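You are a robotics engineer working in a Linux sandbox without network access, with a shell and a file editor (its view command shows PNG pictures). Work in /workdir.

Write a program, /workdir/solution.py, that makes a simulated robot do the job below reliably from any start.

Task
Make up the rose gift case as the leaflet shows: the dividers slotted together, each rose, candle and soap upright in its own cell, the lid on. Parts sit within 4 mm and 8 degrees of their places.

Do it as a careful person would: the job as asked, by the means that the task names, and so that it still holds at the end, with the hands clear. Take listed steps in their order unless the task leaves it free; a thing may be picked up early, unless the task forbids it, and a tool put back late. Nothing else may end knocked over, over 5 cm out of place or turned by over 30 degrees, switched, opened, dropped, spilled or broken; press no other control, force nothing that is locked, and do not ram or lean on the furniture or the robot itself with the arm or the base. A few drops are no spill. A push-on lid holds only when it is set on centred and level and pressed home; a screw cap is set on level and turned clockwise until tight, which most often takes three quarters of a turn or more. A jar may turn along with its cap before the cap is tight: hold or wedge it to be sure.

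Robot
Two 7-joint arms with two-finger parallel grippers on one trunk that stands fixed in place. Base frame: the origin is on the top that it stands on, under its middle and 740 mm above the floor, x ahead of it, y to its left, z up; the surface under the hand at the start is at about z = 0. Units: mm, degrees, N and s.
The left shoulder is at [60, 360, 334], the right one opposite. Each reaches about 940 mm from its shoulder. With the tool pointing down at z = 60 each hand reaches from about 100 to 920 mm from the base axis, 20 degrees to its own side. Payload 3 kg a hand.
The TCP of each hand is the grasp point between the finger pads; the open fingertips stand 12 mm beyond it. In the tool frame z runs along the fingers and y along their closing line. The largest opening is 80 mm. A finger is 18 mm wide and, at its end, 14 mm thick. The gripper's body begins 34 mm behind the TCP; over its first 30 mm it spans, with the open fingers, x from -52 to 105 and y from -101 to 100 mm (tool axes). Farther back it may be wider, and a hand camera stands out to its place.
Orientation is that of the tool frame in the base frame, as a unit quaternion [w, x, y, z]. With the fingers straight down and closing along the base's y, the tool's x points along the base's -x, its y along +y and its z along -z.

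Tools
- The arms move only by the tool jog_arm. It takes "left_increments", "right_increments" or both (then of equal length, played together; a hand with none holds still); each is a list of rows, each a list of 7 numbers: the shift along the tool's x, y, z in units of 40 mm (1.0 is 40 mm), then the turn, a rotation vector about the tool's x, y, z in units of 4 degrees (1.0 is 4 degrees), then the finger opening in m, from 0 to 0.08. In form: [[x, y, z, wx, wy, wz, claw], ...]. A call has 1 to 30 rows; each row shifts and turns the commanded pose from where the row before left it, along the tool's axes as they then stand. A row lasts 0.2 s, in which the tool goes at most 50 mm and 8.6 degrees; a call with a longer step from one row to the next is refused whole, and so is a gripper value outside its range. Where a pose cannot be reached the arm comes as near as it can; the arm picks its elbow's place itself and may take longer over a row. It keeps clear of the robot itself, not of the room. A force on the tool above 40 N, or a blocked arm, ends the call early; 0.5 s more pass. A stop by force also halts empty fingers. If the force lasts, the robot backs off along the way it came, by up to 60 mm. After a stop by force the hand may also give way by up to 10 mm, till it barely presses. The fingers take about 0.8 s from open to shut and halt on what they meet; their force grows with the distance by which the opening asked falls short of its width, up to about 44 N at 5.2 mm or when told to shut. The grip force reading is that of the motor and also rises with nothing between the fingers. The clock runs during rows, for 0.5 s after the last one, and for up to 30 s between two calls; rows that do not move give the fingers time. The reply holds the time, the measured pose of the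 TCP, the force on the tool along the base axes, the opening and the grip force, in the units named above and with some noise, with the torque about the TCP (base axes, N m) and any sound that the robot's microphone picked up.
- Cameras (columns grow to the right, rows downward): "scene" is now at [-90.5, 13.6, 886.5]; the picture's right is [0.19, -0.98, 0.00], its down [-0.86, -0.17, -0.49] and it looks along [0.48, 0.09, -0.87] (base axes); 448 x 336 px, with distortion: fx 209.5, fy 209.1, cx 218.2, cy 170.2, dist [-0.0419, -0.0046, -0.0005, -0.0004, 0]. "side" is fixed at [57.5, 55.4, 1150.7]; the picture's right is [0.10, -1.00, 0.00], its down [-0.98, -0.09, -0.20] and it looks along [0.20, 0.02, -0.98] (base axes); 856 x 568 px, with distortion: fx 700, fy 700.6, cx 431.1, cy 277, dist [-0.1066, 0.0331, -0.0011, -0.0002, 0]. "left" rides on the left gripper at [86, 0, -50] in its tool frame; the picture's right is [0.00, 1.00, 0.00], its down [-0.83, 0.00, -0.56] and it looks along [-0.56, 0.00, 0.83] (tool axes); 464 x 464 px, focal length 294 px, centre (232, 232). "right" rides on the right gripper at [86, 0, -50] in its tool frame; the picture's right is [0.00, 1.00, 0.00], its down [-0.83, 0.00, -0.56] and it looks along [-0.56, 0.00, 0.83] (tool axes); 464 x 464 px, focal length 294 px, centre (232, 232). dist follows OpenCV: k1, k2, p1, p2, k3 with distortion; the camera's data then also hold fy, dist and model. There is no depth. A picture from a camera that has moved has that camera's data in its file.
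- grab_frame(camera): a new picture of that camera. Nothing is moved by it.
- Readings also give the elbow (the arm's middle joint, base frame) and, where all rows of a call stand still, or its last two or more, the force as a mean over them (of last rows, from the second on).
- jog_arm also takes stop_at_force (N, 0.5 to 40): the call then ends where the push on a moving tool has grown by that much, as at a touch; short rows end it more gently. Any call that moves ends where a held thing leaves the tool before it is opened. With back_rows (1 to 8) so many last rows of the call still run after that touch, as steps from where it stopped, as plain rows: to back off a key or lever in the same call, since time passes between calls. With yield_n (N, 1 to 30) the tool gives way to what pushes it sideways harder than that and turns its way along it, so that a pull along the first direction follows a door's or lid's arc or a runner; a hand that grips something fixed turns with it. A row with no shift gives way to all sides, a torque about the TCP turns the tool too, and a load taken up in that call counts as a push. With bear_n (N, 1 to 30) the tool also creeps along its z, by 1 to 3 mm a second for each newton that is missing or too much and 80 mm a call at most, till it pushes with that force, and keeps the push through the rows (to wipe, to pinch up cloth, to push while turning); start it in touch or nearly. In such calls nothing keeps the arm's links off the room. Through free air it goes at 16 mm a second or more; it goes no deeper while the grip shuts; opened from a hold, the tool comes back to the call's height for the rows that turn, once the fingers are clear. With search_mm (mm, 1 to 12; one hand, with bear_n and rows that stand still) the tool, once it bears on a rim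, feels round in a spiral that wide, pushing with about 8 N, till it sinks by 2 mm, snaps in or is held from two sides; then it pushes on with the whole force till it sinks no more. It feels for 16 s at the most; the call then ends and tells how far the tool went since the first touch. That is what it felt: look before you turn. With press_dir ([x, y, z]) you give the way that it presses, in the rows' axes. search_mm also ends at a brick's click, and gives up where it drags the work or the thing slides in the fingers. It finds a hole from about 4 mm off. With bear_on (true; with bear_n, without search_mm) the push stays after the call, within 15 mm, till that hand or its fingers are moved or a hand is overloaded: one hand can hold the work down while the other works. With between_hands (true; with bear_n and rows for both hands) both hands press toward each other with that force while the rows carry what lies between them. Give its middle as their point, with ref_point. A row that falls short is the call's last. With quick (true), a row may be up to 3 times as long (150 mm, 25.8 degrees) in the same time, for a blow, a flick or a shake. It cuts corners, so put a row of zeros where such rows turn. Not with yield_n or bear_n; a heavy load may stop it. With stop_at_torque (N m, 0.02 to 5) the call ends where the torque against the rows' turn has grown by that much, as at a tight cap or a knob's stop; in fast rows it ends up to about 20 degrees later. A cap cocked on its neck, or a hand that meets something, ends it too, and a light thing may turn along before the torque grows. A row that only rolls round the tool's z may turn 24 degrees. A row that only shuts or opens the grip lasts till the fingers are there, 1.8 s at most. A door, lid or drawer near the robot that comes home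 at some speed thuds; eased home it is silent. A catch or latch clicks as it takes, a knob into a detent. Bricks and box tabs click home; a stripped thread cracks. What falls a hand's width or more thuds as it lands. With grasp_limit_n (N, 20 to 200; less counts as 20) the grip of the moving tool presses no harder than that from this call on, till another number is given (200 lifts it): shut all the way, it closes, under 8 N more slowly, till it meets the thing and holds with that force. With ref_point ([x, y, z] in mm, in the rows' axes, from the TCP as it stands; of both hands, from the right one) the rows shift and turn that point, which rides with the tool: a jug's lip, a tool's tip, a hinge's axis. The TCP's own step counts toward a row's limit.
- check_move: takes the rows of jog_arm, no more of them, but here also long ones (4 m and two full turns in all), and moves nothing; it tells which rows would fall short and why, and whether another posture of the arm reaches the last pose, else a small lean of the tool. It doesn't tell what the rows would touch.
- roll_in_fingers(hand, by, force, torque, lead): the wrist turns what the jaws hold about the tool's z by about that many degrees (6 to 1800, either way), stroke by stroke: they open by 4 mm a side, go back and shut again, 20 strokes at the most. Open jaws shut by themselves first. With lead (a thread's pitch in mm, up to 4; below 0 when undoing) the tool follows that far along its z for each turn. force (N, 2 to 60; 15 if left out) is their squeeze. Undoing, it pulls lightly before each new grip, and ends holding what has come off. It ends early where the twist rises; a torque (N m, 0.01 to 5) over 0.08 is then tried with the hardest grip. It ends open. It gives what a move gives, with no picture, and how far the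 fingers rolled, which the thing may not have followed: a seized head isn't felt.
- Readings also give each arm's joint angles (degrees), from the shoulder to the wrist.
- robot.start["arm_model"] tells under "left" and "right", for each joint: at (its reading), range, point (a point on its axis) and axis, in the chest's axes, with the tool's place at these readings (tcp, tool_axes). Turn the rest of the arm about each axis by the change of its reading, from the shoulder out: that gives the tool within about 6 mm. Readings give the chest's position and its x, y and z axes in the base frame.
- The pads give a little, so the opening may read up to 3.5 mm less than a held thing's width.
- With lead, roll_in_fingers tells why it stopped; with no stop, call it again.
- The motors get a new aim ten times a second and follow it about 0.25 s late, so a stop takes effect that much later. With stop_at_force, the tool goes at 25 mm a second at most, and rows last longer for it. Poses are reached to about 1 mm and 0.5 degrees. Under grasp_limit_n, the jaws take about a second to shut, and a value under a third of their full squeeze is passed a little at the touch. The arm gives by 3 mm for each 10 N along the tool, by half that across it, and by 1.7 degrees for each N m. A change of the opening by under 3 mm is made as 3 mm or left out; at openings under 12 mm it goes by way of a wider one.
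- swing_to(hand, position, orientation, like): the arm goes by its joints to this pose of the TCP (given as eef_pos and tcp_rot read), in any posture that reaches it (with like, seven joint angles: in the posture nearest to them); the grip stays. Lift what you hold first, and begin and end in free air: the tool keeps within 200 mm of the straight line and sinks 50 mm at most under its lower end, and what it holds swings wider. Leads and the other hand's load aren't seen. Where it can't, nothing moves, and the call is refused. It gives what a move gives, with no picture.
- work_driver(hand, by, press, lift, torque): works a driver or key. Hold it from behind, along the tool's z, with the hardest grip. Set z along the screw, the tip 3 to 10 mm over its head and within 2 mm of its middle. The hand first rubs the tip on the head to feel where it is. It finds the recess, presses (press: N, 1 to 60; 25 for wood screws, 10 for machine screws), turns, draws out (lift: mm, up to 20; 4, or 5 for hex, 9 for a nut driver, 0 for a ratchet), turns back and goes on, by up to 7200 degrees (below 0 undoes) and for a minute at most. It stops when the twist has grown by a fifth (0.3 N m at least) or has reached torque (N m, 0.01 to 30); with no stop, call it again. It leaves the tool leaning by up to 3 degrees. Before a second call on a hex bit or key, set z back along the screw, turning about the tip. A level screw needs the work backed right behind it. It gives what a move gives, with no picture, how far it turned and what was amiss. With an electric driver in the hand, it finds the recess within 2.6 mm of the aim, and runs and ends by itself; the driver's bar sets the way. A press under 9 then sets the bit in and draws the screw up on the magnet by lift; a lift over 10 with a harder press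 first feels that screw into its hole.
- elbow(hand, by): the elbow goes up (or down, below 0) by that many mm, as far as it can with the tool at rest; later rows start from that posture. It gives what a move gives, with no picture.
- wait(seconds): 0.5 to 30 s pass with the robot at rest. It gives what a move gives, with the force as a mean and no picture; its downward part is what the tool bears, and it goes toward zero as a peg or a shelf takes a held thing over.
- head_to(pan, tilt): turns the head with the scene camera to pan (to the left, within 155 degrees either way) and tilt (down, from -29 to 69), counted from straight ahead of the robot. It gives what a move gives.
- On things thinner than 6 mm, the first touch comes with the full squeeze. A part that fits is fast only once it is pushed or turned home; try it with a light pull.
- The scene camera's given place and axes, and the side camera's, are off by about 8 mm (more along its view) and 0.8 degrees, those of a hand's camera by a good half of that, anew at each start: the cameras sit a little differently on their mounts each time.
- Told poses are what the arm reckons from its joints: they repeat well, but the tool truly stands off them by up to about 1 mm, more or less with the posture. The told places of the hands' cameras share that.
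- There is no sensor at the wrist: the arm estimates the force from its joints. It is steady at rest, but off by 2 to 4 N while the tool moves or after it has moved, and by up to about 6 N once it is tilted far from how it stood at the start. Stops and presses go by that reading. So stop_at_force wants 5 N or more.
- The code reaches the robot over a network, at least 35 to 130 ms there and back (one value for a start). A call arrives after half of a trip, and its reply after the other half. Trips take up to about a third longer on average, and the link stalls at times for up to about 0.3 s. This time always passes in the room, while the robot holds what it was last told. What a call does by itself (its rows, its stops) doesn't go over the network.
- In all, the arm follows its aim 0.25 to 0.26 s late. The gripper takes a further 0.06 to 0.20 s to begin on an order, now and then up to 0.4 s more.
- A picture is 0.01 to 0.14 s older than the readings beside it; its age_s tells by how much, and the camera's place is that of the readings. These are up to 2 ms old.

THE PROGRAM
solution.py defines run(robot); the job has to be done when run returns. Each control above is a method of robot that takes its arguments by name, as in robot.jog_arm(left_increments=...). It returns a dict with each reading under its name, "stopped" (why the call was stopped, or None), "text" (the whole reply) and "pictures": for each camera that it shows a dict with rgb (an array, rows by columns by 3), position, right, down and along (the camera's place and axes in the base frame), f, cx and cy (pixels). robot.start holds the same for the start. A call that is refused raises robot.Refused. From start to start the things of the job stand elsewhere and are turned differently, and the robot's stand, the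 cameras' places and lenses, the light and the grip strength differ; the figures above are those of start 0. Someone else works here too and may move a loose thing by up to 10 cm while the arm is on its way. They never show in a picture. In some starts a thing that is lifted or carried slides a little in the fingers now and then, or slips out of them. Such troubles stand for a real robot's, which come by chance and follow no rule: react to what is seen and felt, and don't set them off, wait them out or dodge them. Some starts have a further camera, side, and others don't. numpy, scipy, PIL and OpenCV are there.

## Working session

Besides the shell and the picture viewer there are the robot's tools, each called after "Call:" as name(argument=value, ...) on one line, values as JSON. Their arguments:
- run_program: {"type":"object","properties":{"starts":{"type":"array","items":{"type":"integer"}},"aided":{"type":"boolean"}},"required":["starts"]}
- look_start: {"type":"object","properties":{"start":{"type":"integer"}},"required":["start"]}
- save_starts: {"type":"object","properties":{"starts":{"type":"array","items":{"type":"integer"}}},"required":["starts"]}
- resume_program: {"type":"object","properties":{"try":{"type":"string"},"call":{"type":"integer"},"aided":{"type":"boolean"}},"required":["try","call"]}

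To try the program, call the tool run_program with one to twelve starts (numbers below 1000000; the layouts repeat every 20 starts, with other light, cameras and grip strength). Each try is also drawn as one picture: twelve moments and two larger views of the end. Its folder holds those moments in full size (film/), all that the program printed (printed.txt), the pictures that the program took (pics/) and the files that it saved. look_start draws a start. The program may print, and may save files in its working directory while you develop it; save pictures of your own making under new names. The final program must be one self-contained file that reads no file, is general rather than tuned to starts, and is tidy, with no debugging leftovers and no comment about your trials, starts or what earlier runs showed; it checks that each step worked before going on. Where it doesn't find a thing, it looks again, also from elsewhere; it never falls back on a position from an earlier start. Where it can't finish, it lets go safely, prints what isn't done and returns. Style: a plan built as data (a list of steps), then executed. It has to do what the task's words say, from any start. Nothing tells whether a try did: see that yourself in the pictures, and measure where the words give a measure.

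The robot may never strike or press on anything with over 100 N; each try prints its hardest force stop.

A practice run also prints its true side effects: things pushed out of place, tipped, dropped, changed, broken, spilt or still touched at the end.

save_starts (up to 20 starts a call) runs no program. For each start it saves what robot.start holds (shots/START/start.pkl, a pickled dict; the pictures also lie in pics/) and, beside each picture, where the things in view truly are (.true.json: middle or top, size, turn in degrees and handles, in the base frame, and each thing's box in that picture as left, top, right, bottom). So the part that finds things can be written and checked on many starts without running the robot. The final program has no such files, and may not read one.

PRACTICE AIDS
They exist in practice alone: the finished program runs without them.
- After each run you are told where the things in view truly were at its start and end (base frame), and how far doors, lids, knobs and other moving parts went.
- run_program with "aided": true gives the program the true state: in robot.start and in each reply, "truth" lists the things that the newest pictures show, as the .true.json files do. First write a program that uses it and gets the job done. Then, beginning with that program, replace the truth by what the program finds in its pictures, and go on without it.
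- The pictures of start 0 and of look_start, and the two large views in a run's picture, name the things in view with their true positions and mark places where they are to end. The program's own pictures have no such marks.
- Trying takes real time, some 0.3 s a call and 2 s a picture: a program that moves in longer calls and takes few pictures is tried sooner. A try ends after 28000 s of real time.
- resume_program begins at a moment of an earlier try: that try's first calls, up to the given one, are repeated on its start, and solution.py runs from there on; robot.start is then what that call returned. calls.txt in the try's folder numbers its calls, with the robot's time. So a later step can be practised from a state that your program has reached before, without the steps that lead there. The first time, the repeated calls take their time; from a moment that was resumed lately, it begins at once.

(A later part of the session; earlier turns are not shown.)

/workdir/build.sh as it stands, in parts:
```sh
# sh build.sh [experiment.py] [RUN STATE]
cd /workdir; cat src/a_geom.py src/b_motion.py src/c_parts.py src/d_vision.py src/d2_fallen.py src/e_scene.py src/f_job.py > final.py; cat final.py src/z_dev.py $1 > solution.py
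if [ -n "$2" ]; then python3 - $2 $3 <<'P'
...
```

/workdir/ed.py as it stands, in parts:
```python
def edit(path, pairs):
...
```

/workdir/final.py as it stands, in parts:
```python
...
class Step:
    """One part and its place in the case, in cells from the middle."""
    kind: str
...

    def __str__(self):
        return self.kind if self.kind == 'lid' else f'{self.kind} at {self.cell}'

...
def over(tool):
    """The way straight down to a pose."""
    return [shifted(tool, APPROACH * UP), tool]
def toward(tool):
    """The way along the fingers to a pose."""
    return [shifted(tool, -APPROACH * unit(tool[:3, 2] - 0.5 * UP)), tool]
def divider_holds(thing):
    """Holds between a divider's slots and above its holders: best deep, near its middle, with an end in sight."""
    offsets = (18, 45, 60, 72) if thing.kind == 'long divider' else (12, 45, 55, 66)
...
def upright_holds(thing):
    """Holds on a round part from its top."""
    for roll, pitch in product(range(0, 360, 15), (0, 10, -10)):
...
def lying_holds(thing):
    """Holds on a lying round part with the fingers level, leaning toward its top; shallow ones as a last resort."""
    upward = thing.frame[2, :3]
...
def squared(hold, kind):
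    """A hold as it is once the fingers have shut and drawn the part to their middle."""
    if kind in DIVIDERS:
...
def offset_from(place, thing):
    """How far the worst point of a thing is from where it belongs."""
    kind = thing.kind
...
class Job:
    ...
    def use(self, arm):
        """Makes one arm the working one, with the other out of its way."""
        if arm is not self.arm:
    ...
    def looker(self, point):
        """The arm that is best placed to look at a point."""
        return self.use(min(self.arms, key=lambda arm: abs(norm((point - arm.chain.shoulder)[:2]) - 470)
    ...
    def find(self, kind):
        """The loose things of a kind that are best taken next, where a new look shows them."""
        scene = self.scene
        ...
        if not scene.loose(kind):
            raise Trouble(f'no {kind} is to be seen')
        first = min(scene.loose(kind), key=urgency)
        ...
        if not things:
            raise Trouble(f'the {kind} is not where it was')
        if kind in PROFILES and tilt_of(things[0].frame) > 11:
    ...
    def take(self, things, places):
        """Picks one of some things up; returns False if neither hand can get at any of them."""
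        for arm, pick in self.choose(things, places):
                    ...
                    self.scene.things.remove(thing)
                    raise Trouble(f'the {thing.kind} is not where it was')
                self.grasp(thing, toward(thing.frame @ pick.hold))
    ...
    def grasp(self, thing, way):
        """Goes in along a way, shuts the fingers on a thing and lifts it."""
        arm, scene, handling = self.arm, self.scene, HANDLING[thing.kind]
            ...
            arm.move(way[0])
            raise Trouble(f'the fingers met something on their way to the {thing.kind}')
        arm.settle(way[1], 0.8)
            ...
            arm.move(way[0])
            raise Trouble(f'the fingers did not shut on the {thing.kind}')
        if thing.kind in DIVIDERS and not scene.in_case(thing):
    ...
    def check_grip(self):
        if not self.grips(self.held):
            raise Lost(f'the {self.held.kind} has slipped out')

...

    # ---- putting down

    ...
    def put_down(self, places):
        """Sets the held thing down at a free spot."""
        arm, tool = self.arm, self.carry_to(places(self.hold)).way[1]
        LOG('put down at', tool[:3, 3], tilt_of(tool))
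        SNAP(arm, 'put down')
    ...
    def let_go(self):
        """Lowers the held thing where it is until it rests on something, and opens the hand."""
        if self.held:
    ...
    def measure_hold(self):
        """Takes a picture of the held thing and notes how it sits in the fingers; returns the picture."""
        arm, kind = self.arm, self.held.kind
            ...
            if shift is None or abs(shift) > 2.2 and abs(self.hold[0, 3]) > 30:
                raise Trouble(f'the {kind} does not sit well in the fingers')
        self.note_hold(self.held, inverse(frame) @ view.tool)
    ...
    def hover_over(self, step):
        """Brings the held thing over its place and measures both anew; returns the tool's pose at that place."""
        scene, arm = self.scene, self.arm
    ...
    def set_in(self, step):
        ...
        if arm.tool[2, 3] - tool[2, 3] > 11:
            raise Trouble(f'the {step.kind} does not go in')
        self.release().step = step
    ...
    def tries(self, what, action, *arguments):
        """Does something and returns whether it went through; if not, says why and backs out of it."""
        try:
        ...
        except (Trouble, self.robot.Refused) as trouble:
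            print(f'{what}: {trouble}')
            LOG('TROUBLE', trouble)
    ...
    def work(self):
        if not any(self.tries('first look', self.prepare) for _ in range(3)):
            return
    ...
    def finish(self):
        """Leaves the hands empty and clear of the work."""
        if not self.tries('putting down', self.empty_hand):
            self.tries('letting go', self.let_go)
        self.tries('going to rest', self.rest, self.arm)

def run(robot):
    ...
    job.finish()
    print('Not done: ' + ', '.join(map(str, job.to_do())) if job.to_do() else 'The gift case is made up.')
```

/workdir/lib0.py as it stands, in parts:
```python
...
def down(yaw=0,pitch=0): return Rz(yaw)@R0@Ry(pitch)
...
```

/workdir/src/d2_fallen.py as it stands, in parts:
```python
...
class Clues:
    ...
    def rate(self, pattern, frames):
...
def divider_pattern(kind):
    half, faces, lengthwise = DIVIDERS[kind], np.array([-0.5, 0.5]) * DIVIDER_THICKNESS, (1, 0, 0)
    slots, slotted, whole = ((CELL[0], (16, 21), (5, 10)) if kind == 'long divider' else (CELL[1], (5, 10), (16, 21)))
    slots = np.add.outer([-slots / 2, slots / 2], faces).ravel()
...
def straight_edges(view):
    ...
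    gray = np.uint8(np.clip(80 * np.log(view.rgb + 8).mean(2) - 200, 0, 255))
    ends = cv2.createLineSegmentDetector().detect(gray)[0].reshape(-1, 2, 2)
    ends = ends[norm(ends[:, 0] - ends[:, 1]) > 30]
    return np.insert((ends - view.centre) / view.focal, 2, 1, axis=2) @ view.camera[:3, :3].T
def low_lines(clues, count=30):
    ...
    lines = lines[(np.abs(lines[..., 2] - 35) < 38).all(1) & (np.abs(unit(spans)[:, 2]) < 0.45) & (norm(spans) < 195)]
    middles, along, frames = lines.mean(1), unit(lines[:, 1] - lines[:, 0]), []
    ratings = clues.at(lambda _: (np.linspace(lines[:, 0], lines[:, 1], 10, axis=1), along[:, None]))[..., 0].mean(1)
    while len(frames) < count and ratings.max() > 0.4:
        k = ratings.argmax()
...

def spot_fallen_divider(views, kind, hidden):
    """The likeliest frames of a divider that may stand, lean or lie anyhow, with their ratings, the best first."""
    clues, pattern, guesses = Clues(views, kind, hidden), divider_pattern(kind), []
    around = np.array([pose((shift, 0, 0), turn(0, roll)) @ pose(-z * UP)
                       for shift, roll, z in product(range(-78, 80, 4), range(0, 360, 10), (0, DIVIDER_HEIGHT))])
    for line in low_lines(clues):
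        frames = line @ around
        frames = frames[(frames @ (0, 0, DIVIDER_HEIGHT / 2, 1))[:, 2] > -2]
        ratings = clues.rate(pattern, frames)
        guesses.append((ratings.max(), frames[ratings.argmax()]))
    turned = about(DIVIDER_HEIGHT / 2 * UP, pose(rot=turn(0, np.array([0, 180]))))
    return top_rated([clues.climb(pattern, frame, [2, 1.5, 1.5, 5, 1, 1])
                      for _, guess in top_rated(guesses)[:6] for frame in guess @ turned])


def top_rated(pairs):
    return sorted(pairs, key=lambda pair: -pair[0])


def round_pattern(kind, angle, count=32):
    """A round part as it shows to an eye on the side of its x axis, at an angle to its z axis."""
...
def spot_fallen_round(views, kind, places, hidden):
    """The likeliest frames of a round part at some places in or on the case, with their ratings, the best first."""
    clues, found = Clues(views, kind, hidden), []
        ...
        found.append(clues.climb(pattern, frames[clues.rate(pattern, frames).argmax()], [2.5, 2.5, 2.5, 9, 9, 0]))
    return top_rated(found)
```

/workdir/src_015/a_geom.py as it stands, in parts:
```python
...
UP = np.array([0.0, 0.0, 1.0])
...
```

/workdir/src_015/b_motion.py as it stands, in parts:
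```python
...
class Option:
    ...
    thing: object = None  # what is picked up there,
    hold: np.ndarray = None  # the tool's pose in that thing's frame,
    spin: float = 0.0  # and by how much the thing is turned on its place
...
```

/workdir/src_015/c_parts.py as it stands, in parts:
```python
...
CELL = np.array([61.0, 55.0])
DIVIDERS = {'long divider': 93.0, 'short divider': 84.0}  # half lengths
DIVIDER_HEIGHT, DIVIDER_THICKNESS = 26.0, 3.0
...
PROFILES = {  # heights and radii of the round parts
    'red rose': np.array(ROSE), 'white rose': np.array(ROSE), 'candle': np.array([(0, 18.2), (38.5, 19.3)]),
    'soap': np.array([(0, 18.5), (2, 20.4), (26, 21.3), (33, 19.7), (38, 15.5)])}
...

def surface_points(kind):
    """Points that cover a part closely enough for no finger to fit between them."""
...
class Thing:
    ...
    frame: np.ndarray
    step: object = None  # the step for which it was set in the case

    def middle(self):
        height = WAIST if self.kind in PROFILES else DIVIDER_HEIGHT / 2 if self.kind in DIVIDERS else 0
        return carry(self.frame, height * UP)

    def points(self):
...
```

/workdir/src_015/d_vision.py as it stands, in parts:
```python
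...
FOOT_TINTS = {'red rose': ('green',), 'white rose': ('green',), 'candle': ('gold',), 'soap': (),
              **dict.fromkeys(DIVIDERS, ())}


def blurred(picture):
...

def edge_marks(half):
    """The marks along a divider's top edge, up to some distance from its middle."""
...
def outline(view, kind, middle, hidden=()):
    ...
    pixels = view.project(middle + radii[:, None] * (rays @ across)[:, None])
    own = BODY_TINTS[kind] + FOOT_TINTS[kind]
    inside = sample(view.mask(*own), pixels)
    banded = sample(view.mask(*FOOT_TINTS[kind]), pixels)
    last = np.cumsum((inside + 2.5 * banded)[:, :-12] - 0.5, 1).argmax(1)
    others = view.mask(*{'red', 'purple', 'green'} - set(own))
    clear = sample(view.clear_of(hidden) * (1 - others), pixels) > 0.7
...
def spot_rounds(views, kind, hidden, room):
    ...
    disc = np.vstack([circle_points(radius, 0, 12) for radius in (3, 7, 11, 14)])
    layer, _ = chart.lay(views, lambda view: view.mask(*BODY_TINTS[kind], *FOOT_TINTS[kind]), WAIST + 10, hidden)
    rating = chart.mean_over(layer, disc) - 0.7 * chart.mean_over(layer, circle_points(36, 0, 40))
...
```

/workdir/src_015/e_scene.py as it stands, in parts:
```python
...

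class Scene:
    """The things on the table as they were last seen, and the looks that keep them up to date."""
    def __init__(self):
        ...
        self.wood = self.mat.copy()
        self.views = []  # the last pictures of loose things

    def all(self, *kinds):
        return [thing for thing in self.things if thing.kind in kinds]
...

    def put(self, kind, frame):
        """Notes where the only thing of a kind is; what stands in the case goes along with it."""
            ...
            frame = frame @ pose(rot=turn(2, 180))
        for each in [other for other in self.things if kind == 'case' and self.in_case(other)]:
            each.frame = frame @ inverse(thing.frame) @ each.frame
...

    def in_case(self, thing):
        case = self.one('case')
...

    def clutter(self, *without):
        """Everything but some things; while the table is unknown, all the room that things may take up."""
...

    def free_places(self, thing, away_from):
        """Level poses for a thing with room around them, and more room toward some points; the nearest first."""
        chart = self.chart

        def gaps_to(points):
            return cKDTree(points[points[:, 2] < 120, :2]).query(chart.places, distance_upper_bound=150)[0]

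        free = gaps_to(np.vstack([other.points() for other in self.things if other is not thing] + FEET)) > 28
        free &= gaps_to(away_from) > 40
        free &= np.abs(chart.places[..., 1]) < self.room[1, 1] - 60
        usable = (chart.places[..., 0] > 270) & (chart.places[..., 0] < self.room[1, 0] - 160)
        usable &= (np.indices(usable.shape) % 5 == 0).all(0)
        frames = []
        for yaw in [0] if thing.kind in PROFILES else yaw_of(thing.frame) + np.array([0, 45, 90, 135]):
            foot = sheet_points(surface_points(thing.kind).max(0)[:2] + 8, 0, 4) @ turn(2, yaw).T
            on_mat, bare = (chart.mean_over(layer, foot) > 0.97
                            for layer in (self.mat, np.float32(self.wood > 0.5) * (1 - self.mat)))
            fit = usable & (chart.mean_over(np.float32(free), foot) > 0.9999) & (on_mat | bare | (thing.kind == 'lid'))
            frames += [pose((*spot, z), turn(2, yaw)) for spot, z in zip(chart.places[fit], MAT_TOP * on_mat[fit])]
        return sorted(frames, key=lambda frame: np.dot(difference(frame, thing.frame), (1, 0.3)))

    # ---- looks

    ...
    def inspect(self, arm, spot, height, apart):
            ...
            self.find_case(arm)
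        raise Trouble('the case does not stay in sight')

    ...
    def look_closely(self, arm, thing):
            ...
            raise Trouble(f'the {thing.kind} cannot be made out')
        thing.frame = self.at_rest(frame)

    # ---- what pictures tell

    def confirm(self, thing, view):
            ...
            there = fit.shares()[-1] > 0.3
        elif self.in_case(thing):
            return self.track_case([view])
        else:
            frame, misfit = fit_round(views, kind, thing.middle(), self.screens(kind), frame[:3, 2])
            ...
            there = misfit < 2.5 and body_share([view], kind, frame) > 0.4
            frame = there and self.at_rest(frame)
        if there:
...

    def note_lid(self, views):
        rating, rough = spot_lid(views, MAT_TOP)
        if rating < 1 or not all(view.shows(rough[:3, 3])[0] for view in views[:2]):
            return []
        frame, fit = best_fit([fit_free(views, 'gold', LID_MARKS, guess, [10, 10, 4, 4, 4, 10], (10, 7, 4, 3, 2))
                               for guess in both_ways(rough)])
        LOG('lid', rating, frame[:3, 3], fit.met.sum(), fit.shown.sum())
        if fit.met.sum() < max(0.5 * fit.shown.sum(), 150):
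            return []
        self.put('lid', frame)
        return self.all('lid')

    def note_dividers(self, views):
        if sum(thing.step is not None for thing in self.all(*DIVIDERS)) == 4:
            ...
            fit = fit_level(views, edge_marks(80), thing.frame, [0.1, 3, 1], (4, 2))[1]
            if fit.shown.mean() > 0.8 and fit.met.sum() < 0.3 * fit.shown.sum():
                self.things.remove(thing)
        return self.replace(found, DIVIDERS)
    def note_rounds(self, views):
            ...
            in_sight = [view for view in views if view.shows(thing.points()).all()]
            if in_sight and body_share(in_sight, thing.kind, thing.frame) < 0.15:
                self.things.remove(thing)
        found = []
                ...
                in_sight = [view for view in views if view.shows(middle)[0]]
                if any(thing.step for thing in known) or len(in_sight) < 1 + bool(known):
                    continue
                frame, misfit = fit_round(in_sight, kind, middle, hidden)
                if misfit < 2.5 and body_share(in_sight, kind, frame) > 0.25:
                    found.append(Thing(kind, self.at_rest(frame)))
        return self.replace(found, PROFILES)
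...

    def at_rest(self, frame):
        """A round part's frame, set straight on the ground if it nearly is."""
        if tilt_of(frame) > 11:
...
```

View /workdir/v/a.png

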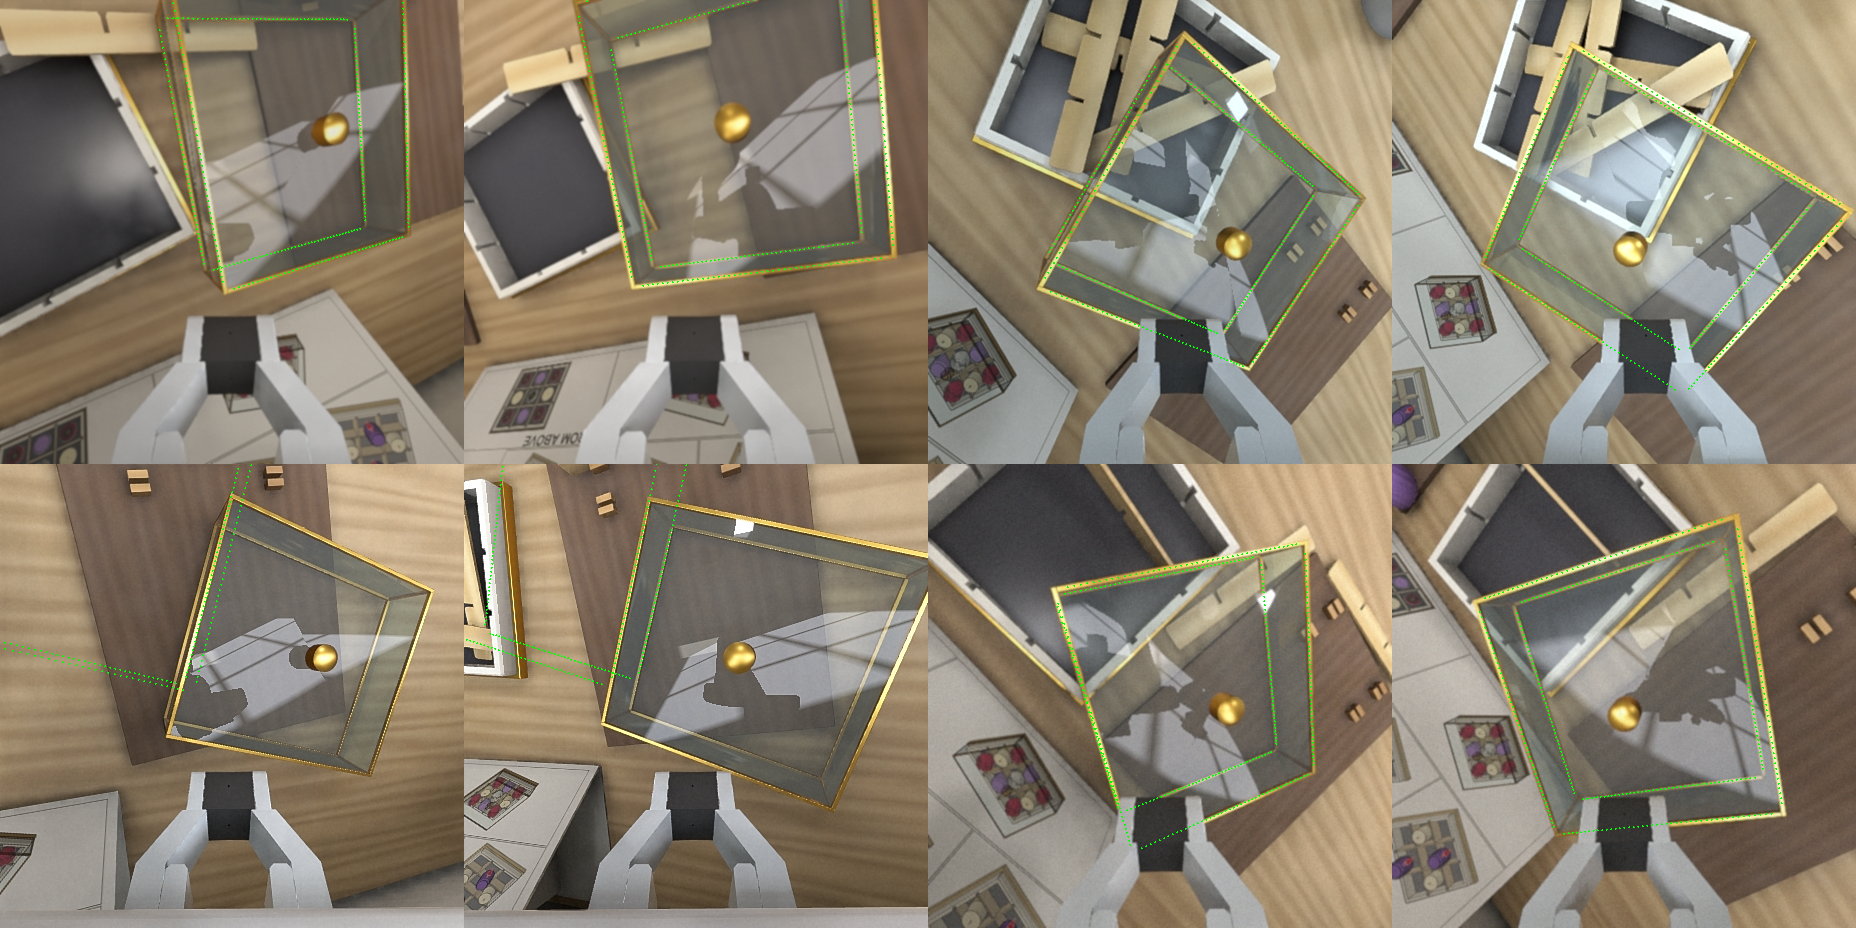

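```bash
cd /workdir && python3 - <<'E'
exec(open('ed.py').read())
edit('src/c_parts.py',[("""    step: object = None  # the step for which it was set in the case
""","""    step: object = None  # the step for which it was set in the case
    fallen: bool = False  # whether it is where it has to be cleared away from
"""),
("""    def middle(self):
        height = WAIST if self.kind in PROFILES else DIVIDER_HEIGHT / 2 if self.kind in DIVIDERS else 0
        return carry(self.frame, height * UP)
""","""    def middle(self):
        return carry(self.frame, middle_of(self.kind))
"""),
("""def surface_points(kind):""","""def middle_of(kind):
    return UP * (WAIST if kind in PROFILES else DIVIDER_HEIGHT / 2 if kind in DIVIDERS else 0)


def surface_points(kind):""")])

edit('src/d_vision.py',[("""def edge_marks(half):""",'''def fit_lid(views, heights, tilts):
    """The frame of the lid, if some pictures show it near one of some heights and tilts; else None."""
    guesses = []
    for rating, rough in (spot_lid(views, z) for z in heights):
        if rating > 0.9 and all(view.shows(rough[:3, 3])[0] for view in views[:2]):
            guesses += [frame @ about(LID_TOP * UP, small_pose([0, 0, 0, *tilt, 0]))
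                        for frame in both_ways(rough) for tilt in tilts]
    if not guesses:
        return None
    frame, fit = best_fit([fit_free(views, 'gold', LID_MARKS, guess, [10, 10, 6, 5, 5, 10], (11, 7, 4, 3, 2))
                           for guess in guesses])
    LOG('lid', frame[:3, 3], tilt_of(frame), fit.met.sum(), fit.shown.sum())
    return frame if fit.met.sum() > max(0.5 * fit.shown.sum(), 150) else None


def edge_marks(half):''')])

edit('src/d2_fallen.py',[("""    ends = cv2.createLineSegmentDetector().detect(gray)[0].reshape(-1, 2, 2)
""","""    ends = np.reshape(cv2.createLineSegmentDetector().detect(gray)[0], (-1, 2, 2))
"""),
(("def spot_fallen_divider(","def round_pattern"),'''def spot_fallen_divider(views, kind, hidden):
    """The rating and the frame of what is most like a divider that may stand, lean or lie anyhow."""
    clues, pattern, guesses = Clues(views, kind, hidden), divider_pattern(kind), []
    around = np.array([pose((shift, 0, 0), turn(0, roll)) @ pose(-z * UP)
                       for shift, roll, z in product(range(-78, 80, 4), range(0, 360, 10), (0, DIVIDER_HEIGHT))])
    for line in low_lines(clues):
        frames = line @ around
        frames = frames[(frames @ (*middle_of(kind), 1))[:, 2] > -2]
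        ratings = clues.rate(pattern, frames)
        guesses.append((ratings.max(), frames[ratings.argmax()]))
    turned = about(middle_of(kind), pose(rot=turn(0, np.array([0, 180]))))
    return top_rated([clues.climb(pattern, frame, [2, 1.5, 1.5, 5, 1, 1])
                      for _, guess in top_rated(guesses)[:6] for frame in guess @ turned])[0]


def top_rated(pairs):
    return sorted(pairs, key=lambda pair: -pair[0])


'''),
('''"""The likeliest frames of a round part at some places in or on the case, with their ratings, the best first."""''','''"""The rating and the frame of what is most like a round part at some places in or on the case."""'''),
("    return top_rated(found)\n","    return top_rated(found)[0]\n"),
("""    middles, along, frames = lines.mean(1), unit(lines[:, 1] - lines[:, 0]), []
""","""    if not len(lines):
        raise Trouble('no straight edge is to be seen')
    middles, along, frames = lines.mean(1), unit(lines[:, 1] - lines[:, 0]), []
"""),
("    while len(frames) < count and ratings.max() > 0.4:","    while not frames or len(frames) < count and ratings.max() > 0.4:")])

edit('src/e_scene.py',[("""        self.views = []  # the last pictures of loose things
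""","""        self.views = []  # the last pictures of loose things
        self.last_seen = {}  # for each kind, where a thing of it last went missing
"""),
("""    def put(self, kind, frame):""",'''    def fallen(self):
        return [thing for thing in self.things if thing.fallen]

    def forget(self, thing):
        """Notes that a thing is no longer where it was."""
        self.things = [other for other in self.things if other is not thing]
        self.last_seen[thing.kind] = thing.middle() * (1, 1, 0)

    def put(self, kind, frame):'''),
("""        for each in [other for other in self.things if kind == 'case' and self.in_case(other)]:""",
"""        for each in [other for other in self.things if kind == 'case' and (other.step or other is not thing and
                                                                          self.in_case(other.middle()))]:"""),
(("    def in_case(self, thing):","    def clutter("),'''    def in_case(self, point):
        """Whether a point is in the case or over it."""
        return (np.abs(carry(inverse(self.one('case').frame), point)[:2]) < CASE_FOOT).all()

'''),
(("    def free_places(","    # ---- looks"),'''    def free_places(self, thing, away_from):
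        """Level poses for a thing with room around them, and more toward some points; and how much room each has."""
        chart = self.chart

        def gaps_to(points):
            return cKDTree(points[points[:, 2] < 120, :2]).query(chart.places, distance_upper_bound=150)[0]

        gaps = gaps_to(np.vstack([other.points() for other in self.things if other is not thing] + FEET))
        free = (gaps > 28) & (gaps_to(away_from) > 40) & (np.abs(chart.places[..., 1]) < self.room[1, 1] - 60)
        usable = (chart.places[..., 0] > 270) & (chart.places[..., 0] < self.room[1, 0] - 160)
        usable &= (np.indices(usable.shape) % 5 == 0).all(0)
        frames, rooms = [], []
        for yaw in [0] if thing.kind in PROFILES else yaw_of(thing.frame) + np.array([0, 45, 90, 135]):
            foot = sheet_points(surface_points(thing.kind).max(0)[:2].clip(10) + 8, 0, 4) @ turn(2, yaw).T
            on_mat, bare = (chart.mean_over(layer, foot) > 0.97
                            for layer in (self.mat, np.float32(self.wood > 0.5) * (1 - self.mat)))
            fit = usable & (chart.mean_over(np.float32(free), foot) > 0.9999) & (on_mat | bare | (thing.kind == 'lid'))
            frames.append(pose(np.c_[chart.places[fit], MAT_TOP * on_mat[fit]], turn(2, yaw)))
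            rooms.append(chart.mean_over(np.float32(gaps.clip(0, 130)), foot)[fit])
        return np.concatenate(frames), np.concatenate(rooms)

'''),
("""        thing.frame = self.at_rest(frame)

    # ---- what pictures tell""",'''        thing.frame = at_rest(frame)

    def look_in_case(self, arm, kind):
        """Looks for a round part that has fallen into the case or onto it."""
        views, case = self.inspect(arm, CASE_TOP * UP, 230, 0), self.one('case')
        ways = turn(2, arm.random.uniform(0, 120) + np.array([0, 120, 240]))
        views += self.views_of(arm, carry(case.frame, CASE_TOP * UP), ways @ (110, 0, 200))
        alike = [other for other in PROFILES if set(TINTS_OF[other]) & set(TINTS_OF[kind])]
        rating, frame = spot_fallen_round(views, kind, carry(case.frame, sheet_points(CASE_RIM, 0, 8)),
                                          self.solids(*alike))
        LOG('in the case', kind, rating, Thing(kind, frame).middle(), tilt_of(frame))
        if rating > 0.65:
            self.things.append(Thing(kind, frame, fallen=True))

    def look_for_divider(self, arm, kind, spot):
        """Looks around a spot for a divider that may have fallen, and then closely at the likeliest one."""
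        hidden, yaw = self.solids(*DIVIDERS, 'leaflet'), arm.random.uniform(0, 90)
        views = self.pair_over(arm, spot, 270, 240, yaw) + self.pair_over(arm, spot, 270, 240, yaw + 90)
        rating, frame = spot_fallen_divider(views, kind, hidden)
        LOG('fallen?', kind, rating, Thing(kind, frame).middle(), tilt_of(frame))
        views += self.pair_over(arm, carry(frame, middle_of(kind)), 170, 220, yaw_of(frame))
        rating, frame = spot_fallen_divider(views, kind, hidden)
        LOG('fallen!', kind, rating, Thing(kind, frame).middle(), tilt_of(frame), frame[2, 0])
        if rating > 0.6:
            thing = Thing(kind, pose([*frame[:2, 3], ground_near(frame[2, 3])], turn(2, yaw_of(frame))))
            astray = norm(Thing(kind, frame).points() - thing.points()).max() > 4.5
            self.things.append(Thing(kind, frame, fallen=True) if astray or self.in_case(thing.middle()) else thing)

    # ---- what pictures tell'''),
("""        elif self.in_case(thing):
            return self.track_case([view])
""",""),
("frame = there and self.at_rest(frame)","frame = there and at_rest(frame)"),
(("    def note_lid(","    def note_dividers"),'''    def note_lid(self, views):
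        if 'lid' in self.last_seen:
            frame = fit_lid(views, (MAT_TOP, 24, 40), ((0, 0), (9, 0), (-9, 0), (0, 9), (0, -9)))
        else:
            frame = fit_lid(views, (MAT_TOP,), ((0, 0),))
        if frame is None:
            return []
        self.put('lid', frame)
        self.one('lid').fallen = self.in_case(frame[:3, 3]) or carry(frame, corners(LID_SIDES))[:, 2].max() > 16
        return self.all('lid')

'''),
("""            if fit.shown.mean() > 0.8 and fit.met.sum() < 0.3 * fit.shown.sum():
                self.things.remove(thing)""","""            if fit.shown.mean() > 0.8 and fit.met.sum() < 0.3 * fit.shown.sum():
                self.forget(thing)"""),
("""body_share(in_sight, thing.kind, thing.frame) < 0.15:
                self.things.remove(thing)""","""body_share(in_sight, thing.kind, thing.frame) < 0.15:
                self.forget(thing)"""),
("""                if any(thing.step for thing in known) or len(in_sight) < 1 + bool(known):""","""                if self.in_case(middle) or len(in_sight) < 1 + bool(known):"""),
("""                if misfit < 2.5 and body_share(in_sight, kind, frame) > 0.25:
                    found.append(Thing(kind, self.at_rest(frame)))""","""                if misfit < 2.5 and body_share(in_sight, kind, frame) > 0.25 and not self.in_case(frame[:3, 3]):
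                    found.append(Thing(kind, at_rest(frame)))"""),
(("\n    def at_rest(self, frame):",None),""),
("""class Scene:""",'''def at_rest(frame):
    """A round part's frame, set straight on the ground if it nearly is."""
    if tilt_of(frame) > 11:
        return frame
    x, y, z = carry(frame, (WAIST + 5) * UP)
    return pose([x, y, ground_near(z - WAIST - 5)])


class Scene:'''),
])
edit('src/d_vision.py',[("""              **dict.fromkeys(DIVIDERS, ())}
""","""              **dict.fromkeys(DIVIDERS, ())}
TINTS_OF = {kind: BODY_TINTS[kind] + FOOT_TINTS[kind] for kind in BODY_TINTS}
"""),("    own = BODY_TINTS[kind] + FOOT_TINTS[kind]\n    inside = sample(view.mask(*own), pixels)","    inside = sample(view.mask(*TINTS_OF[kind]), pixels)"),
("- set(own))","- set(TINTS_OF[kind]))"),("view.mask(*BODY_TINTS[kind], *FOOT_TINTS[kind])","view.mask(*TINTS_OF[kind])")])
E
cat > src/f_job.py <<'E'


# ---------------------------------------------------------------- the plan

@dataclass(frozen=True)
class Step:
    """One part and its place in the case, in cells from the middle."""
    kind: str
    cell: tuple = (0, 0)

    def __str__(self):
        return self.kind if self.kind == 'lid' else f'{self.kind} at {self.cell}'

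    def frame(self, case):
        z = LID_SEAT if self.kind == 'lid' else CASE_FLOOR
        return case.frame @ pose([*CELL * self.cell, z], turn(2, 90 * (self.kind == 'short divider')))


LID_SEAT = 12.0
PLAN = [
    Step('long divider', (0, 0.5)), Step('long divider', (0, -0.5)),
    Step('short divider', (0.5, 0)), Step('short divider', (-0.5, 0)),
    Step('candle', (1, 0)), Step('candle', (-1, 0)),
    Step('soap', (0, 1)), Step('soap', (0, -1)),
    Step('white rose', (0, 0)),
    Step('red rose', (1, 1)), Step('red rose', (1, -1)), Step('red rose', (-1, 1)), Step('red rose', (-1, -1)),
    Step('lid'),
]
TRIES_A_STEP = 20


# ---------------------------------------------------------------- ways to hold the parts

@dataclass(frozen=True)
class Handling:
    opening: float  # of the fingers on their way to the part
    force: float  # of the grip
    widths: tuple  # between which the fingers stand when they hold it
    slack: float = 0.0  # by how much it may be measured off its place


HANDLING = {**dict.fromkeys(DIVIDERS, Handling(12, 200, (0.8, 4.5), 3.2)),
            **dict.fromkeys(PROFILES, Handling(53, 20, (26, 46), 2.5)),
            'soap': Handling(56, 20, (26, 46), 2.5), 'lid': Handling(44, 200, (15, 25), 4.5),
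            'fallen divider': Handling(20, 200, (0.8, 4.5)), 'flat divider': Handling(38, 20, (21, 28))}
ROUND_GRIP = CASE_TOP + 1.5 + FINGERTIP - CASE_FLOOR  # the height of the grip at which the fingers clear the dividers
APPROACH = 60.0  # how far over its place a part is carried, or the hand looks before it picks
CLEAR = 42.0  # how far over its place a part still touches nothing


def is_lying(thing):
    return thing.kind in PROFILES and tilt_of(thing.frame) > 35


def is_flat(thing):
    return thing.kind in DIVIDERS and abs(thing.frame[2, 1]) > 0.82


def handling_of(thing):
    if thing.fallen and thing.kind in DIVIDERS:
        return HANDLING['flat divider' if is_flat(thing) else 'fallen divider']
    return HANDLING[thing.kind]


def over(tool):
    """The way straight down to a pose."""
    return [shifted(tool, APPROACH * UP), tool]


def toward(tool):
    """The way along the fingers to a pose."""
    return [shifted(tool, -APPROACH * unit(tool[:3, 2] - 0.5 * UP)), tool]


def fits_between_fingers(thing, hold):
    points = carry(inverse(hold), surface_points(thing.kind))
    return box_gaps(finger_boxes(handling_of(thing).opening), points).min() > 2


def divider_holds(thing):
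    """Holds between a divider's slots and above its holders: best deep, near its middle, with an end in sight."""
    offsets = (18, 45, 60, 72) if thing.kind == 'long divider' else (12, 45, 55, 66)
    stands = [(5 * rank, offset, pitch) for (rank, offset), pitch in product(enumerate(offsets), (0, 12, -12, 24))]
    stands += [(25, -offset, pitch) for offset, pitch in product((offsets[0], offsets[-1] + 9), (24, 34, 45, 54))]
    below = np.vstack([surface_points('holder'), sheet_points((100, 7), 4, 7)])
    for (cost, offset, pitch), depth, flip in product(stands, (19, 14, 10), (0, 180)):
        height = DIVIDER_HEIGHT - depth + FINGERTIP * np.cos(np.radians(pitch))
        hold = pose(rot=turn(2, flip)) @ pose((-offset, 0, height), pointing_down(0, pitch))
        if box_gaps(finger_boxes(0), carry(inverse(hold), below)).min() > 1:
            yield 1.5 * depth - cost - 0.4 * abs(pitch), hold


def fallen_divider_holds(thing):
    """Holds on a divider by its edges if it lies flat, else by its faces; the fingers may come askew to it."""
    roll = bearing((thing.frame[2, 2], -thing.frame[2, 1]))
    if is_flat(thing):
        side, near, depths = 90 * np.sign(roll), DIVIDER_THICKNESS / 2, (-2,)
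    else:
        side, near, depths = 180 * round(roll / 180), DIVIDER_HEIGHT / 2, (16, 10)
    for offset, flip, share, depth in product(range(-72, 73, 12), (0, 180), (0, 0.5, 1), depths):
        askew = share * (roll - side)
        hold = (pose(middle_of(thing.kind), turn(0, side)) @ pose((near - depth / 2) * UP, turn(0, askew) @ turn(2, flip))
                @ pose((-offset, 0, FINGERTIP - depth / 2), pointing_down(0)))
        if fits_between_fingers(thing, hold):
            yield 1.5 * depth - 0.7 * abs(askew) - 0.15 * abs(offset - 58), hold


def upright_holds(thing):
    """Holds on a round part from its top."""
    for roll, pitch in product(range(0, 360, 15), (0, 10, -10)):
        yield -abs(pitch), pose((ROUND_GRIP + 0.15 * abs(pitch)) * UP, pointing_down(roll, pitch))


def lying_holds(thing):
    """Holds on a lying round part with the fingers level, leaning toward its top; shallow ones as a last resort."""
    upward = thing.frame[2, :3]
    for pitch, flip, rise in product(range(-70, 75, 5), (0, 180), (0, 10, 17)):
        hold = pose(28 * UP + rise * upward, pointing_down(bearing(-upward) + flip, pitch))
        if (thing.frame @ hold)[2, 2] < -0.5:
            yield -0.5 * abs(pitch - 45) - 2 * rise, hold


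def overhead_holds(thing):
    """Holds from above on a round part however it lies: best deep and across it, and leaning if it is upside down."""
    middle, axis = thing.middle(), thing.frame[:3, 2]
    rises = (8, 14, np.clip(CASE_FLOOR + ROUND_GRIP - middle[2], 17, 23))
    for roll, pitch, rise in product(range(0, 360, 15), (0, 45, -45) if axis[2] < -0.5 else (0,), rises):
        hold = inverse(thing.frame) @ pose(middle + rise * UP, pointing_down(roll, pitch))
        endwise = abs(hold[2, 1])
        if fits_between_fingers(thing, hold):
            yield 0.3 * abs(pitch) - rise - 60 * endwise * (1.25 - endwise), hold


def lid_holds(thing):
    for roll in range(0, 360, 45):
        yield 0, pose((LID_TOP + 2.5 + FINGERTIP) * UP, pointing_down(roll))


def picks_of(thing):
    if thing.kind in DIVIDERS:
        holds = fallen_divider_holds if thing.fallen else divider_holds
    elif thing.kind == 'lid':
        holds = lid_holds
    elif thing.fallen or tilt_of(thing.frame) > 125:
        holds = overhead_holds
    else:
        holds = lying_holds if is_lying(thing) else upright_holds
    return [Option(score, toward(thing.frame @ hold), thing, hold) for score, hold in holds(thing)]


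def squared(hold, kind):
    """A hold as it is once the fingers have shut and drawn the part to their middle."""
    if kind in DIVIDERS:
        closing = hold[:3, 1]
        nearest = np.sign(closing) * (np.arange(3) == np.abs(closing).argmax())
        hold = pose(hold[:3, 3], Rotation.align_vectors([nearest], [closing])[0].as_matrix() @ hold[:3, :3])
    return hold @ pose((0, (middle_of(kind) - hold[:3, 3]) @ hold[:3, 1], 0))


def resting(kind, hold, tilt):
    """The pose over a spot of a held part that stands upright there, lies on its side (90) or is upside down (180)."""
    upward = -hold[:3, 2] if kind in PROFILES else (0, np.copysign(1, -hold[1, 2]))
    frame = about(middle_of(kind), pose(rot=turn(0, tilt) @ turn(2, 90 - bearing(upward))))
    tips = carry(frame @ hold, FINGERTIP * UP)[2] - 5
    return shifted(frame, -min(carry(frame, surface_points(kind))[:, 2].min(), tips) * UP)


def offset_from(place, thing):
    """How far the worst point of a thing is from where it belongs."""
    kind = thing.kind
    points = (edge_marks(DIVIDERS[kind])[[0, -1], :3] if kind in DIVIDERS
              else corners(LID_SIDES, LID_TOP) if kind == 'lid' else [(0, 0, 30)])
    return cKDTree(carry(place, points)).query(carry(thing.frame, points))[0].max()


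# ---------------------------------------------------------------- doing it

class Job:
    def __init__(self, robot):
        self.robot = robot
        self.arms = [Arm(robot, name) for name in ('right', 'left')]
        self.scene = Scene()
        self.arm = self.arms[0]  # the one that works; the other one rests
        self.held, self.hold = None, None  # the thing in its hand, and the tool's pose in that thing's frame
        self.done = set()  # the steps whose parts have been seen at their places
        self.dropped = set()  # the kinds of which something has been dropped
        self.failures = 0  # since the last step was done
        self.random = np.random.default_rng(0)

    def jitter(self, size=None):
        """Noise for choices, growing with the failures, so that what fails is not repeated just as it was."""
        return self.random.normal(0, min(self.failures, 4), size)

    # ---- the two arms

    def other(self, arm):
        return self.arms[arm is self.arms[0]]

    def use(self, arm):
        """Makes one arm the working one, with the other out of its way."""
        if arm is not self.arm:
            self.rest(self.other(arm))
            self.arm = arm
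        return arm

    def rest(self, arm):
        other, rot = self.other(arm), pointing_down(arm.side * 20)
        arm.neighbour = other.body()
        try:
            arm.reach_any([Option(0, [pose((x, arm.side * 470, 560), rot)]) for x in (400, 440)], self.scene.clutter())
        finally:
            other.neighbour = arm.body()

    def looker(self, point):
        """The arm that is best placed to look at a point."""
        return self.use(min(self.arms, key=lambda arm: abs(norm((point - arm.chain.shoulder)[:2]) - 470)
                            - 130 * (arm is self.arm) + 30 * self.jitter()))

    # ---- finding things

    def prepare(self):
        scene, surveys = self.scene, []
        for arm in self.arms:
            arm.move(shifted(arm.aim, [min(0, 520 - arm.aim[0, 3]), 0, max(0, 330 - arm.aim[2, 3])]), speed=200)
            self.other(arm).neighbour = arm.body()
        for arm in self.arms[::-1]:
            surveys.append(scene.survey(self.use(arm)))
            scene.calibrate(arm, surveys[-1])
            scene.note_ground(surveys[-1])
        scene.note_room()
        scene.note_leaflet(sum(surveys, []))
        for views in surveys:
            scene.update(views)
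        LOG(scene.room[:, 1], [(thing.kind, *thing.middle().round().tolist(), round(tilt_of(thing.frame))) for thing in scene.things])

    def is_missing(self, kind):
        return len(self.scene.all(kind)) < sum(step.kind == kind for step in PLAN)

    def search(self, kind):
        """Looks for a missing thing: where it last was, in the case, and all over the table; returns if it is found."""
        scene, looks = self.scene, []
        if kind in scene.last_seen:
            spot = scene.last_seen[kind] + 12 * self.jitter(3) * (1, 1, 0)
            looks += [lambda: scene.look_for_divider(self.looker(spot), kind, spot)] * (kind in DIVIDERS)
            looks += [lambda: scene.look_around(self.looker(spot), spot)]
            looks += [lambda: scene.look_in_case(self.looker(scene.one('case').middle()), kind)] * (kind in PROFILES)
        for arm in (self.arm, self.other(self.arm)):
            looks += [lambda arm=arm: scene.update(scene.survey(self.use(arm), self.random.uniform(330, 420)))]
        for look in looks:
            self.tries(f'looking for a {kind}', look)
            if not self.is_missing(kind):
                return True
        return False

    def find(self, kind):
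        """The loose things of a kind that are best taken next, where a new look shows them."""
        scene = self.scene

        def urgency(thing):
            return int(tilt_of(thing.frame) > 11) + is_lying(thing)

        if not scene.loose(kind):
            raise Trouble(f'no {kind} is to be seen')
        first = min(scene.loose(kind), key=lambda thing: urgency(thing) + 0.3 * self.jitter())
        spot = first.middle() + (40 * (kind in DIVIDERS), 0, LID_TOP * (kind == 'lid'))
        seen = scene.look_around(self.looker(spot), spot, yaw_of(first.frame) if kind in DIVIDERS else None)
        things = sorted([thing for thing in seen if thing.kind == kind], key=urgency)
        LOG('found', [(thing.kind, *thing.middle().round().tolist(), round(tilt_of(thing.frame))) for thing in seen])
        if not things:
            scene.forget(first)
            raise Trouble(f'the {kind} is not where it was')
        if kind in PROFILES and (tilt_of(things[0].frame) > 11 or kind in self.dropped):
            scene.look_closely(self.arm, things[0])
            LOG('closely', things[0].middle(), tilt_of(things[0].frame), things[0].frame[:3, 2])
            return things[:1]
        return [thing for thing in things if urgency(thing) == urgency(things[0])]

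    # ---- picking up

    def choose(self, things, places, without=()):
        """Pairs of an arm and a pick from which one of `places(arm, hold)` can be reached, the best first."""
        scene, fitting, ranked = self.scene, [], []
        for thing in things:
            picks = [replace(pick, score=pick.score + 2 * self.jitter()) for pick in picks_of(thing)]
            fitting += scene.clutter(thing, *without).let_through(picks, handling_of(thing).opening,
                                                                  0.5 if thing.fallen or thing.step else 2.0)
        clutter = scene.clutter(*without)
        for arm in self.arms:
            fitting.sort(key=lambda pick: 0.06 * abs(arm.swerve(pick.way[1])) - pick.score)
            enough, liking = len(ranked) + 3, 6 * (arm is self.arm) + 4 * self.jitter()
            for pick in arm.rank(fitting, clutter, count=20):
                onward = arm.rank_onward(pick.posture, places(arm, pick.hold), clutter)
                if onward:
                    ranked.append((pick.score + 0.5 * onward[0].score + liking, arm, pick))
                if len(ranked) == enough:
                    break
        LOG('choose', len(fitting), [(a.name[0], round(s)) for s, a, _ in ranked])
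        return [(arm, pick) for _, arm, pick in top_rated(ranked)]

    def take(self, things, places):
        """Picks one of some things up; returns False if neither hand can get at any of them."""
        for arm, pick in self.choose(things, places):
            thing = pick.thing
            LOG('hold', arm.name, thing.kind, thing.middle(), pick.hold[:3, 3], tilt_of(pick.hold), yaw_of(pick.hold), pick.posture)
            self.use(arm).grip(handling_of(thing).opening)
            if arm.reach(pick.way, self.scene.clutter()):
                there = thing.fallen or thing.step or self.scene.confirm(thing, arm.look())
                self.scene.forget(thing)
                self.done.discard(thing.step)
                if not there:
                    raise Trouble(f'the {thing.kind} is not where it was')
                self.grasp(thing, toward(thing.frame @ pick.hold))
                return True
        return False

    def grasp(self, thing, way):
        """Goes in along a way, shuts the fingers on a thing and lifts it."""
        arm, handling = self.arm, handling_of(thing)
        arm.move(between(*way, 0.35))
        if arm.feel(way[1][:3, 3] - arm.aim[:3, 3], 10, speed=25) > 3:
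            arm.move(way[0])
            raise Trouble(f'the fingers met something on their way to the {thing.kind}')
        if is_flat(thing):
            arm.feel(FINGERTIP * arm.tool[:3, 2], 6, speed=8)
        else:
            arm.settle(way[1], 0.8)
        arm.grip(0, grasp_limit_n=handling.force)
        LOG('gripped', arm.width)
        if not self.grips(arm, thing):
            arm.grip(handling.opening)
            arm.move(way[0])
            raise Trouble(f'the fingers did not shut on the {thing.kind}')
        if thing.kind in DIVIDERS and not thing.fallen:
            self.scene.things.append(Thing('holder', thing.frame))
        self.note_hold(thing, squared(inverse(thing.frame) @ arm.tool, thing.kind))
        arm.move(shifted(arm.aim, 12 * UP), speed=40)
        arm.move(shifted(arm.aim, 50 * UP))
        self.check_grip()

    @staticmethod
    def grips(arm, thing):
        least, most = handling_of(thing).widths
        return least < arm.width < most

    def check_grip(self):
        if not self.grips(self.arm, self.held):
            raise Lost(f'the {self.held.kind} has slipped out')

    def note_hold(self, thing, hold):
        self.held, self.hold = thing, hold
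        self.arm.load = boxes_around(carry(inverse(hold), surface_points(thing.kind))) if thing else NO_BOXES

    def in_hand(self):
        """The held thing where it now is."""
        return Thing(self.held.kind, self.arm.tool @ inverse(self.hold))

    # ---- putting down

    def places(self, step):
        """A function that gives the ways to set a part, held somehow, at its place in the case."""
        scene = self.scene
        place, clutter = step.frame(scene.one('case')), scene.clutter(*scene.all(*DIVIDERS) * (step.kind in PROFILES))

        def ways(arm, hold):
            spins = (0, 180)
            if step.kind in PROFILES:
                spins = [side * bearing(CELL) + flip - bearing(-hold[:3, 0]) for side in (1, -1) for flip in spins]
            options = [Option(0, over(place @ pose(rot=turn(2, spin)) @ hold), spin=spin) for spin in spins]
            return clutter.let_through(options, HANDLING[step.kind].opening, 0.5)

        return ways

    def spare_places(self, thing, tilts=(0,), away_from=NO_POINTS):
        """As `places`, but for a free spot and for each of some tilts in turn; see `resting`."""
        frames, rooms = self.scene.free_places(thing, away_from)
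        spins = pose(rot=turn(2, np.arange(0, 360, 45 if thing.kind in PROFILES else 180)))
        clutter, noise = self.scene.clutter(thing), self.random.normal(0, 2.5, len(frames))
        nearness = -0.03 * norm(frames[:, :3, 3] - thing.middle())

        def ways(arm, hold):
            options = []
            for tilt in tilts:
                scores = nearness + (0.15 if tilt else 0.03) * rooms - tilt
                comfort = -0.04 * np.abs(norm((frames[:, :3, 3] - arm.chain.shoulder)[:, :2]) - 480)
                held = spins @ resting(thing.kind, hold, tilt) @ hold
                options += [Option(scores[k], over(tool))
                            for k in np.argsort(-scores - comfort - noise)[:20] for tool in frames[k] @ held]
            return clutter.let_through(options, handling_of(thing).opening + 8, 4)

        return ways

    def carry_to(self, places):
        arm, clutter = self.arm, self.scene.clutter()
        option = arm.reach_any(arm.rank_onward(arm.posture, places(arm, self.hold), clutter, count=6), clutter)
        self.check_grip()
        return option

    def release(self, wider=0.0):
        arm, thing, opening = self.arm, self.in_hand(), handling_of(self.held).opening + wider
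        thing.fallen = thing.kind in DIVIDERS and tilt_of(thing.frame) > 30
        self.scene.things.append(thing)
        self.note_hold(None, None)
        arm.grip(opening)
        arm.move(toward(arm.aim)[0], speed=80)
        return thing

    def put_down(self, places):
        """Sets the held thing down at a free spot."""
        arm, tool = self.arm, self.carry_to(places).way[1]
        LOG('put down at', tool[:3, 3], tilt_of(tool))
        SNAP(arm, 'put down')
        arm.move(shifted(tool, 16 * UP), speed=70)
        left = arm.feel(-46 * UP, 8, speed=12)
        LOG('left', left - 30)
        self.release(wider=8)

    def empty_hand(self):
        if self.held:
            self.put_down(self.spare_places(self.held, (0, *self.tilts_for(self.held))))

    def let_go(self):
        """Lowers the held thing where it is until it rests on something, and opens the hand."""
        if self.held:
            self.arm.feel(-self.arm.tool[2, 3] * UP, 8)
            self.release()

    # ---- clearing up what lies or has fallen

    @staticmethod
    def tilts_for(thing):
        """The ways other than upright that a thing may be put down without being the worse for it."""
        return [tilt for tilt in (90, 180) if tilt < tilt_of(thing.frame) + 55]

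    def clear_up(self, things):
        """Brings one of some things a stage nearer to standing upright on a free spot."""
        first, tilts = things[0], self.tilts_for(things[0])
        if not (self.set_aside(things) or self.turn_over(first) or self.make_room(things)
                or any(self.set_aside([first], [tilt]) for tilt in tilts) or self.make_room([first], tilts)):
            if first.fallen:
                self.scene.forget(first)
            raise Trouble(f'neither hand can get at the {first.kind}')

    def set_aside(self, things, tilts=(0,), away_from=NO_POINTS):
        """Sets the first of some things that a hand can get at on a free spot; returns whether it did."""
        for thing in things:
            places = self.spare_places(thing, tilts, away_from)
            if self.take([thing], places):
                self.put_down(places)
                return True
        return False

    def make_room(self, things, tilts=(0,)):
        """Moves what is most in the way of the best pick on a clear table; returns whether it did."""
        others = [thing for thing in self.scene.all('lid', *PROFILES)
                  if thing not in things and (things[0].fallen or not thing.step)]
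        for _, pick in self.choose(things, self.spare_places(things[0], tilts), others)[:1]:
            tool, boxes = pick.way[1], np.vstack([HAND_BOXES, finger_boxes(handling_of(pick.thing).opening)])
            gaps = {thing: box_gaps(boxes, carry(inverse(tool), thing.points())).min() for thing in others}
            return self.set_aside(sorted([thing for thing in others if gaps[thing] < 60], key=gaps.get), (0,),
                                  np.vstack([carry(tool, box_corners(boxes)), pick.thing.points()]))
        return False

    def offers(self, arm, hold):
        """The ways to hold a divider out by one end so that the other hand can take the other end from its top."""
        taker, options, clutter = self.other(arm), [], self.scene.clutter()
        outward = hold[0, 3] * np.sign(hold[0, 0])
        grip = pose(rot=turn(2, 180 * (hold[0, 3] < 0))) @ pose((min(outward - 120, -58), 0, 22), pointing_down(0))
        for x, lean, yaw in product((380, 450), (45, 90), (0, 180)) if outward > 44 else ():
            tool = pose((x, 0, 300), turn(0, -taker.side * lean) @ pointing_down(yaw))
            for score, _ in taker.stances([tool @ pose(-APPROACH * UP), tool], clutter)[:1]:
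                options.append(Option(score, [tool @ inverse(grip) @ hold], hold=grip))
        return best_first(option for option in options if option.way[0][2, 2] < 0.1)

    def turn_over(self, thing):
        """Stands a divider that is flat or upside down on a free spot, by way of both hands; returns whether it did."""
        if not (thing.kind in DIVIDERS and thing.fallen and self.take([thing], self.offers)):
            return False
        giver, taker, grip = self.arm, self.other(self.arm), self.carry_to(self.offers).hold
        offered, upright = self.in_hand(), Thing(thing.kind, pose(thing.middle() * (1, 1, 0)))
        way, clutter = [offered.frame @ grip @ pose(-APPROACH * UP), offered.frame @ grip], self.scene.clutter()
        taker.neighbour = giver.body()
        taker.grip(HANDLING['fallen divider'].opening)
        try:
            taker.reach_any([Option(0, way)], Clutter(np.vstack([clutter.points, offered.points()]), clutter.room))
            taker.move(way[1], speed=25, stop_at_force=8)
            SNAP(taker, 'hand over')
            taker.grip(0, grasp_limit_n=handling_of(upright).force)
            if not self.grips(taker, upright):
                raise Trouble(f'the fingers did not shut on the {thing.kind}')
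            self.note_hold(None, None)
            self.arm = taker
            self.note_hold(upright, grip)
        finally:
            idle = self.other(self.arm)
            idle.grip(idle.width + 16)
            idle.move(idle.aim @ pose(-APPROACH * UP), speed=80)
            self.rest(idle)
        self.empty_hand()
        self.rest(taker)
        return True

    # ---- setting a part in the case

    def measure_hold(self):
        """Takes a picture of the held thing and notes how it sits in the fingers; returns the picture."""
        arm, kind = self.arm, self.held.kind
        view = arm.look()
        if kind not in DIVIDERS:
            return view
        for _ in range(4):
            frame, _, shift = refit_divider(view, kind, self.in_hand().frame, [0.1, 1.5, 0.3])
            if shift is not None and (abs(shift) < 4 or abs(self.hold[0, 3]) < 30):
                self.note_hold(self.held, inverse(frame) @ view.tool)
                return view
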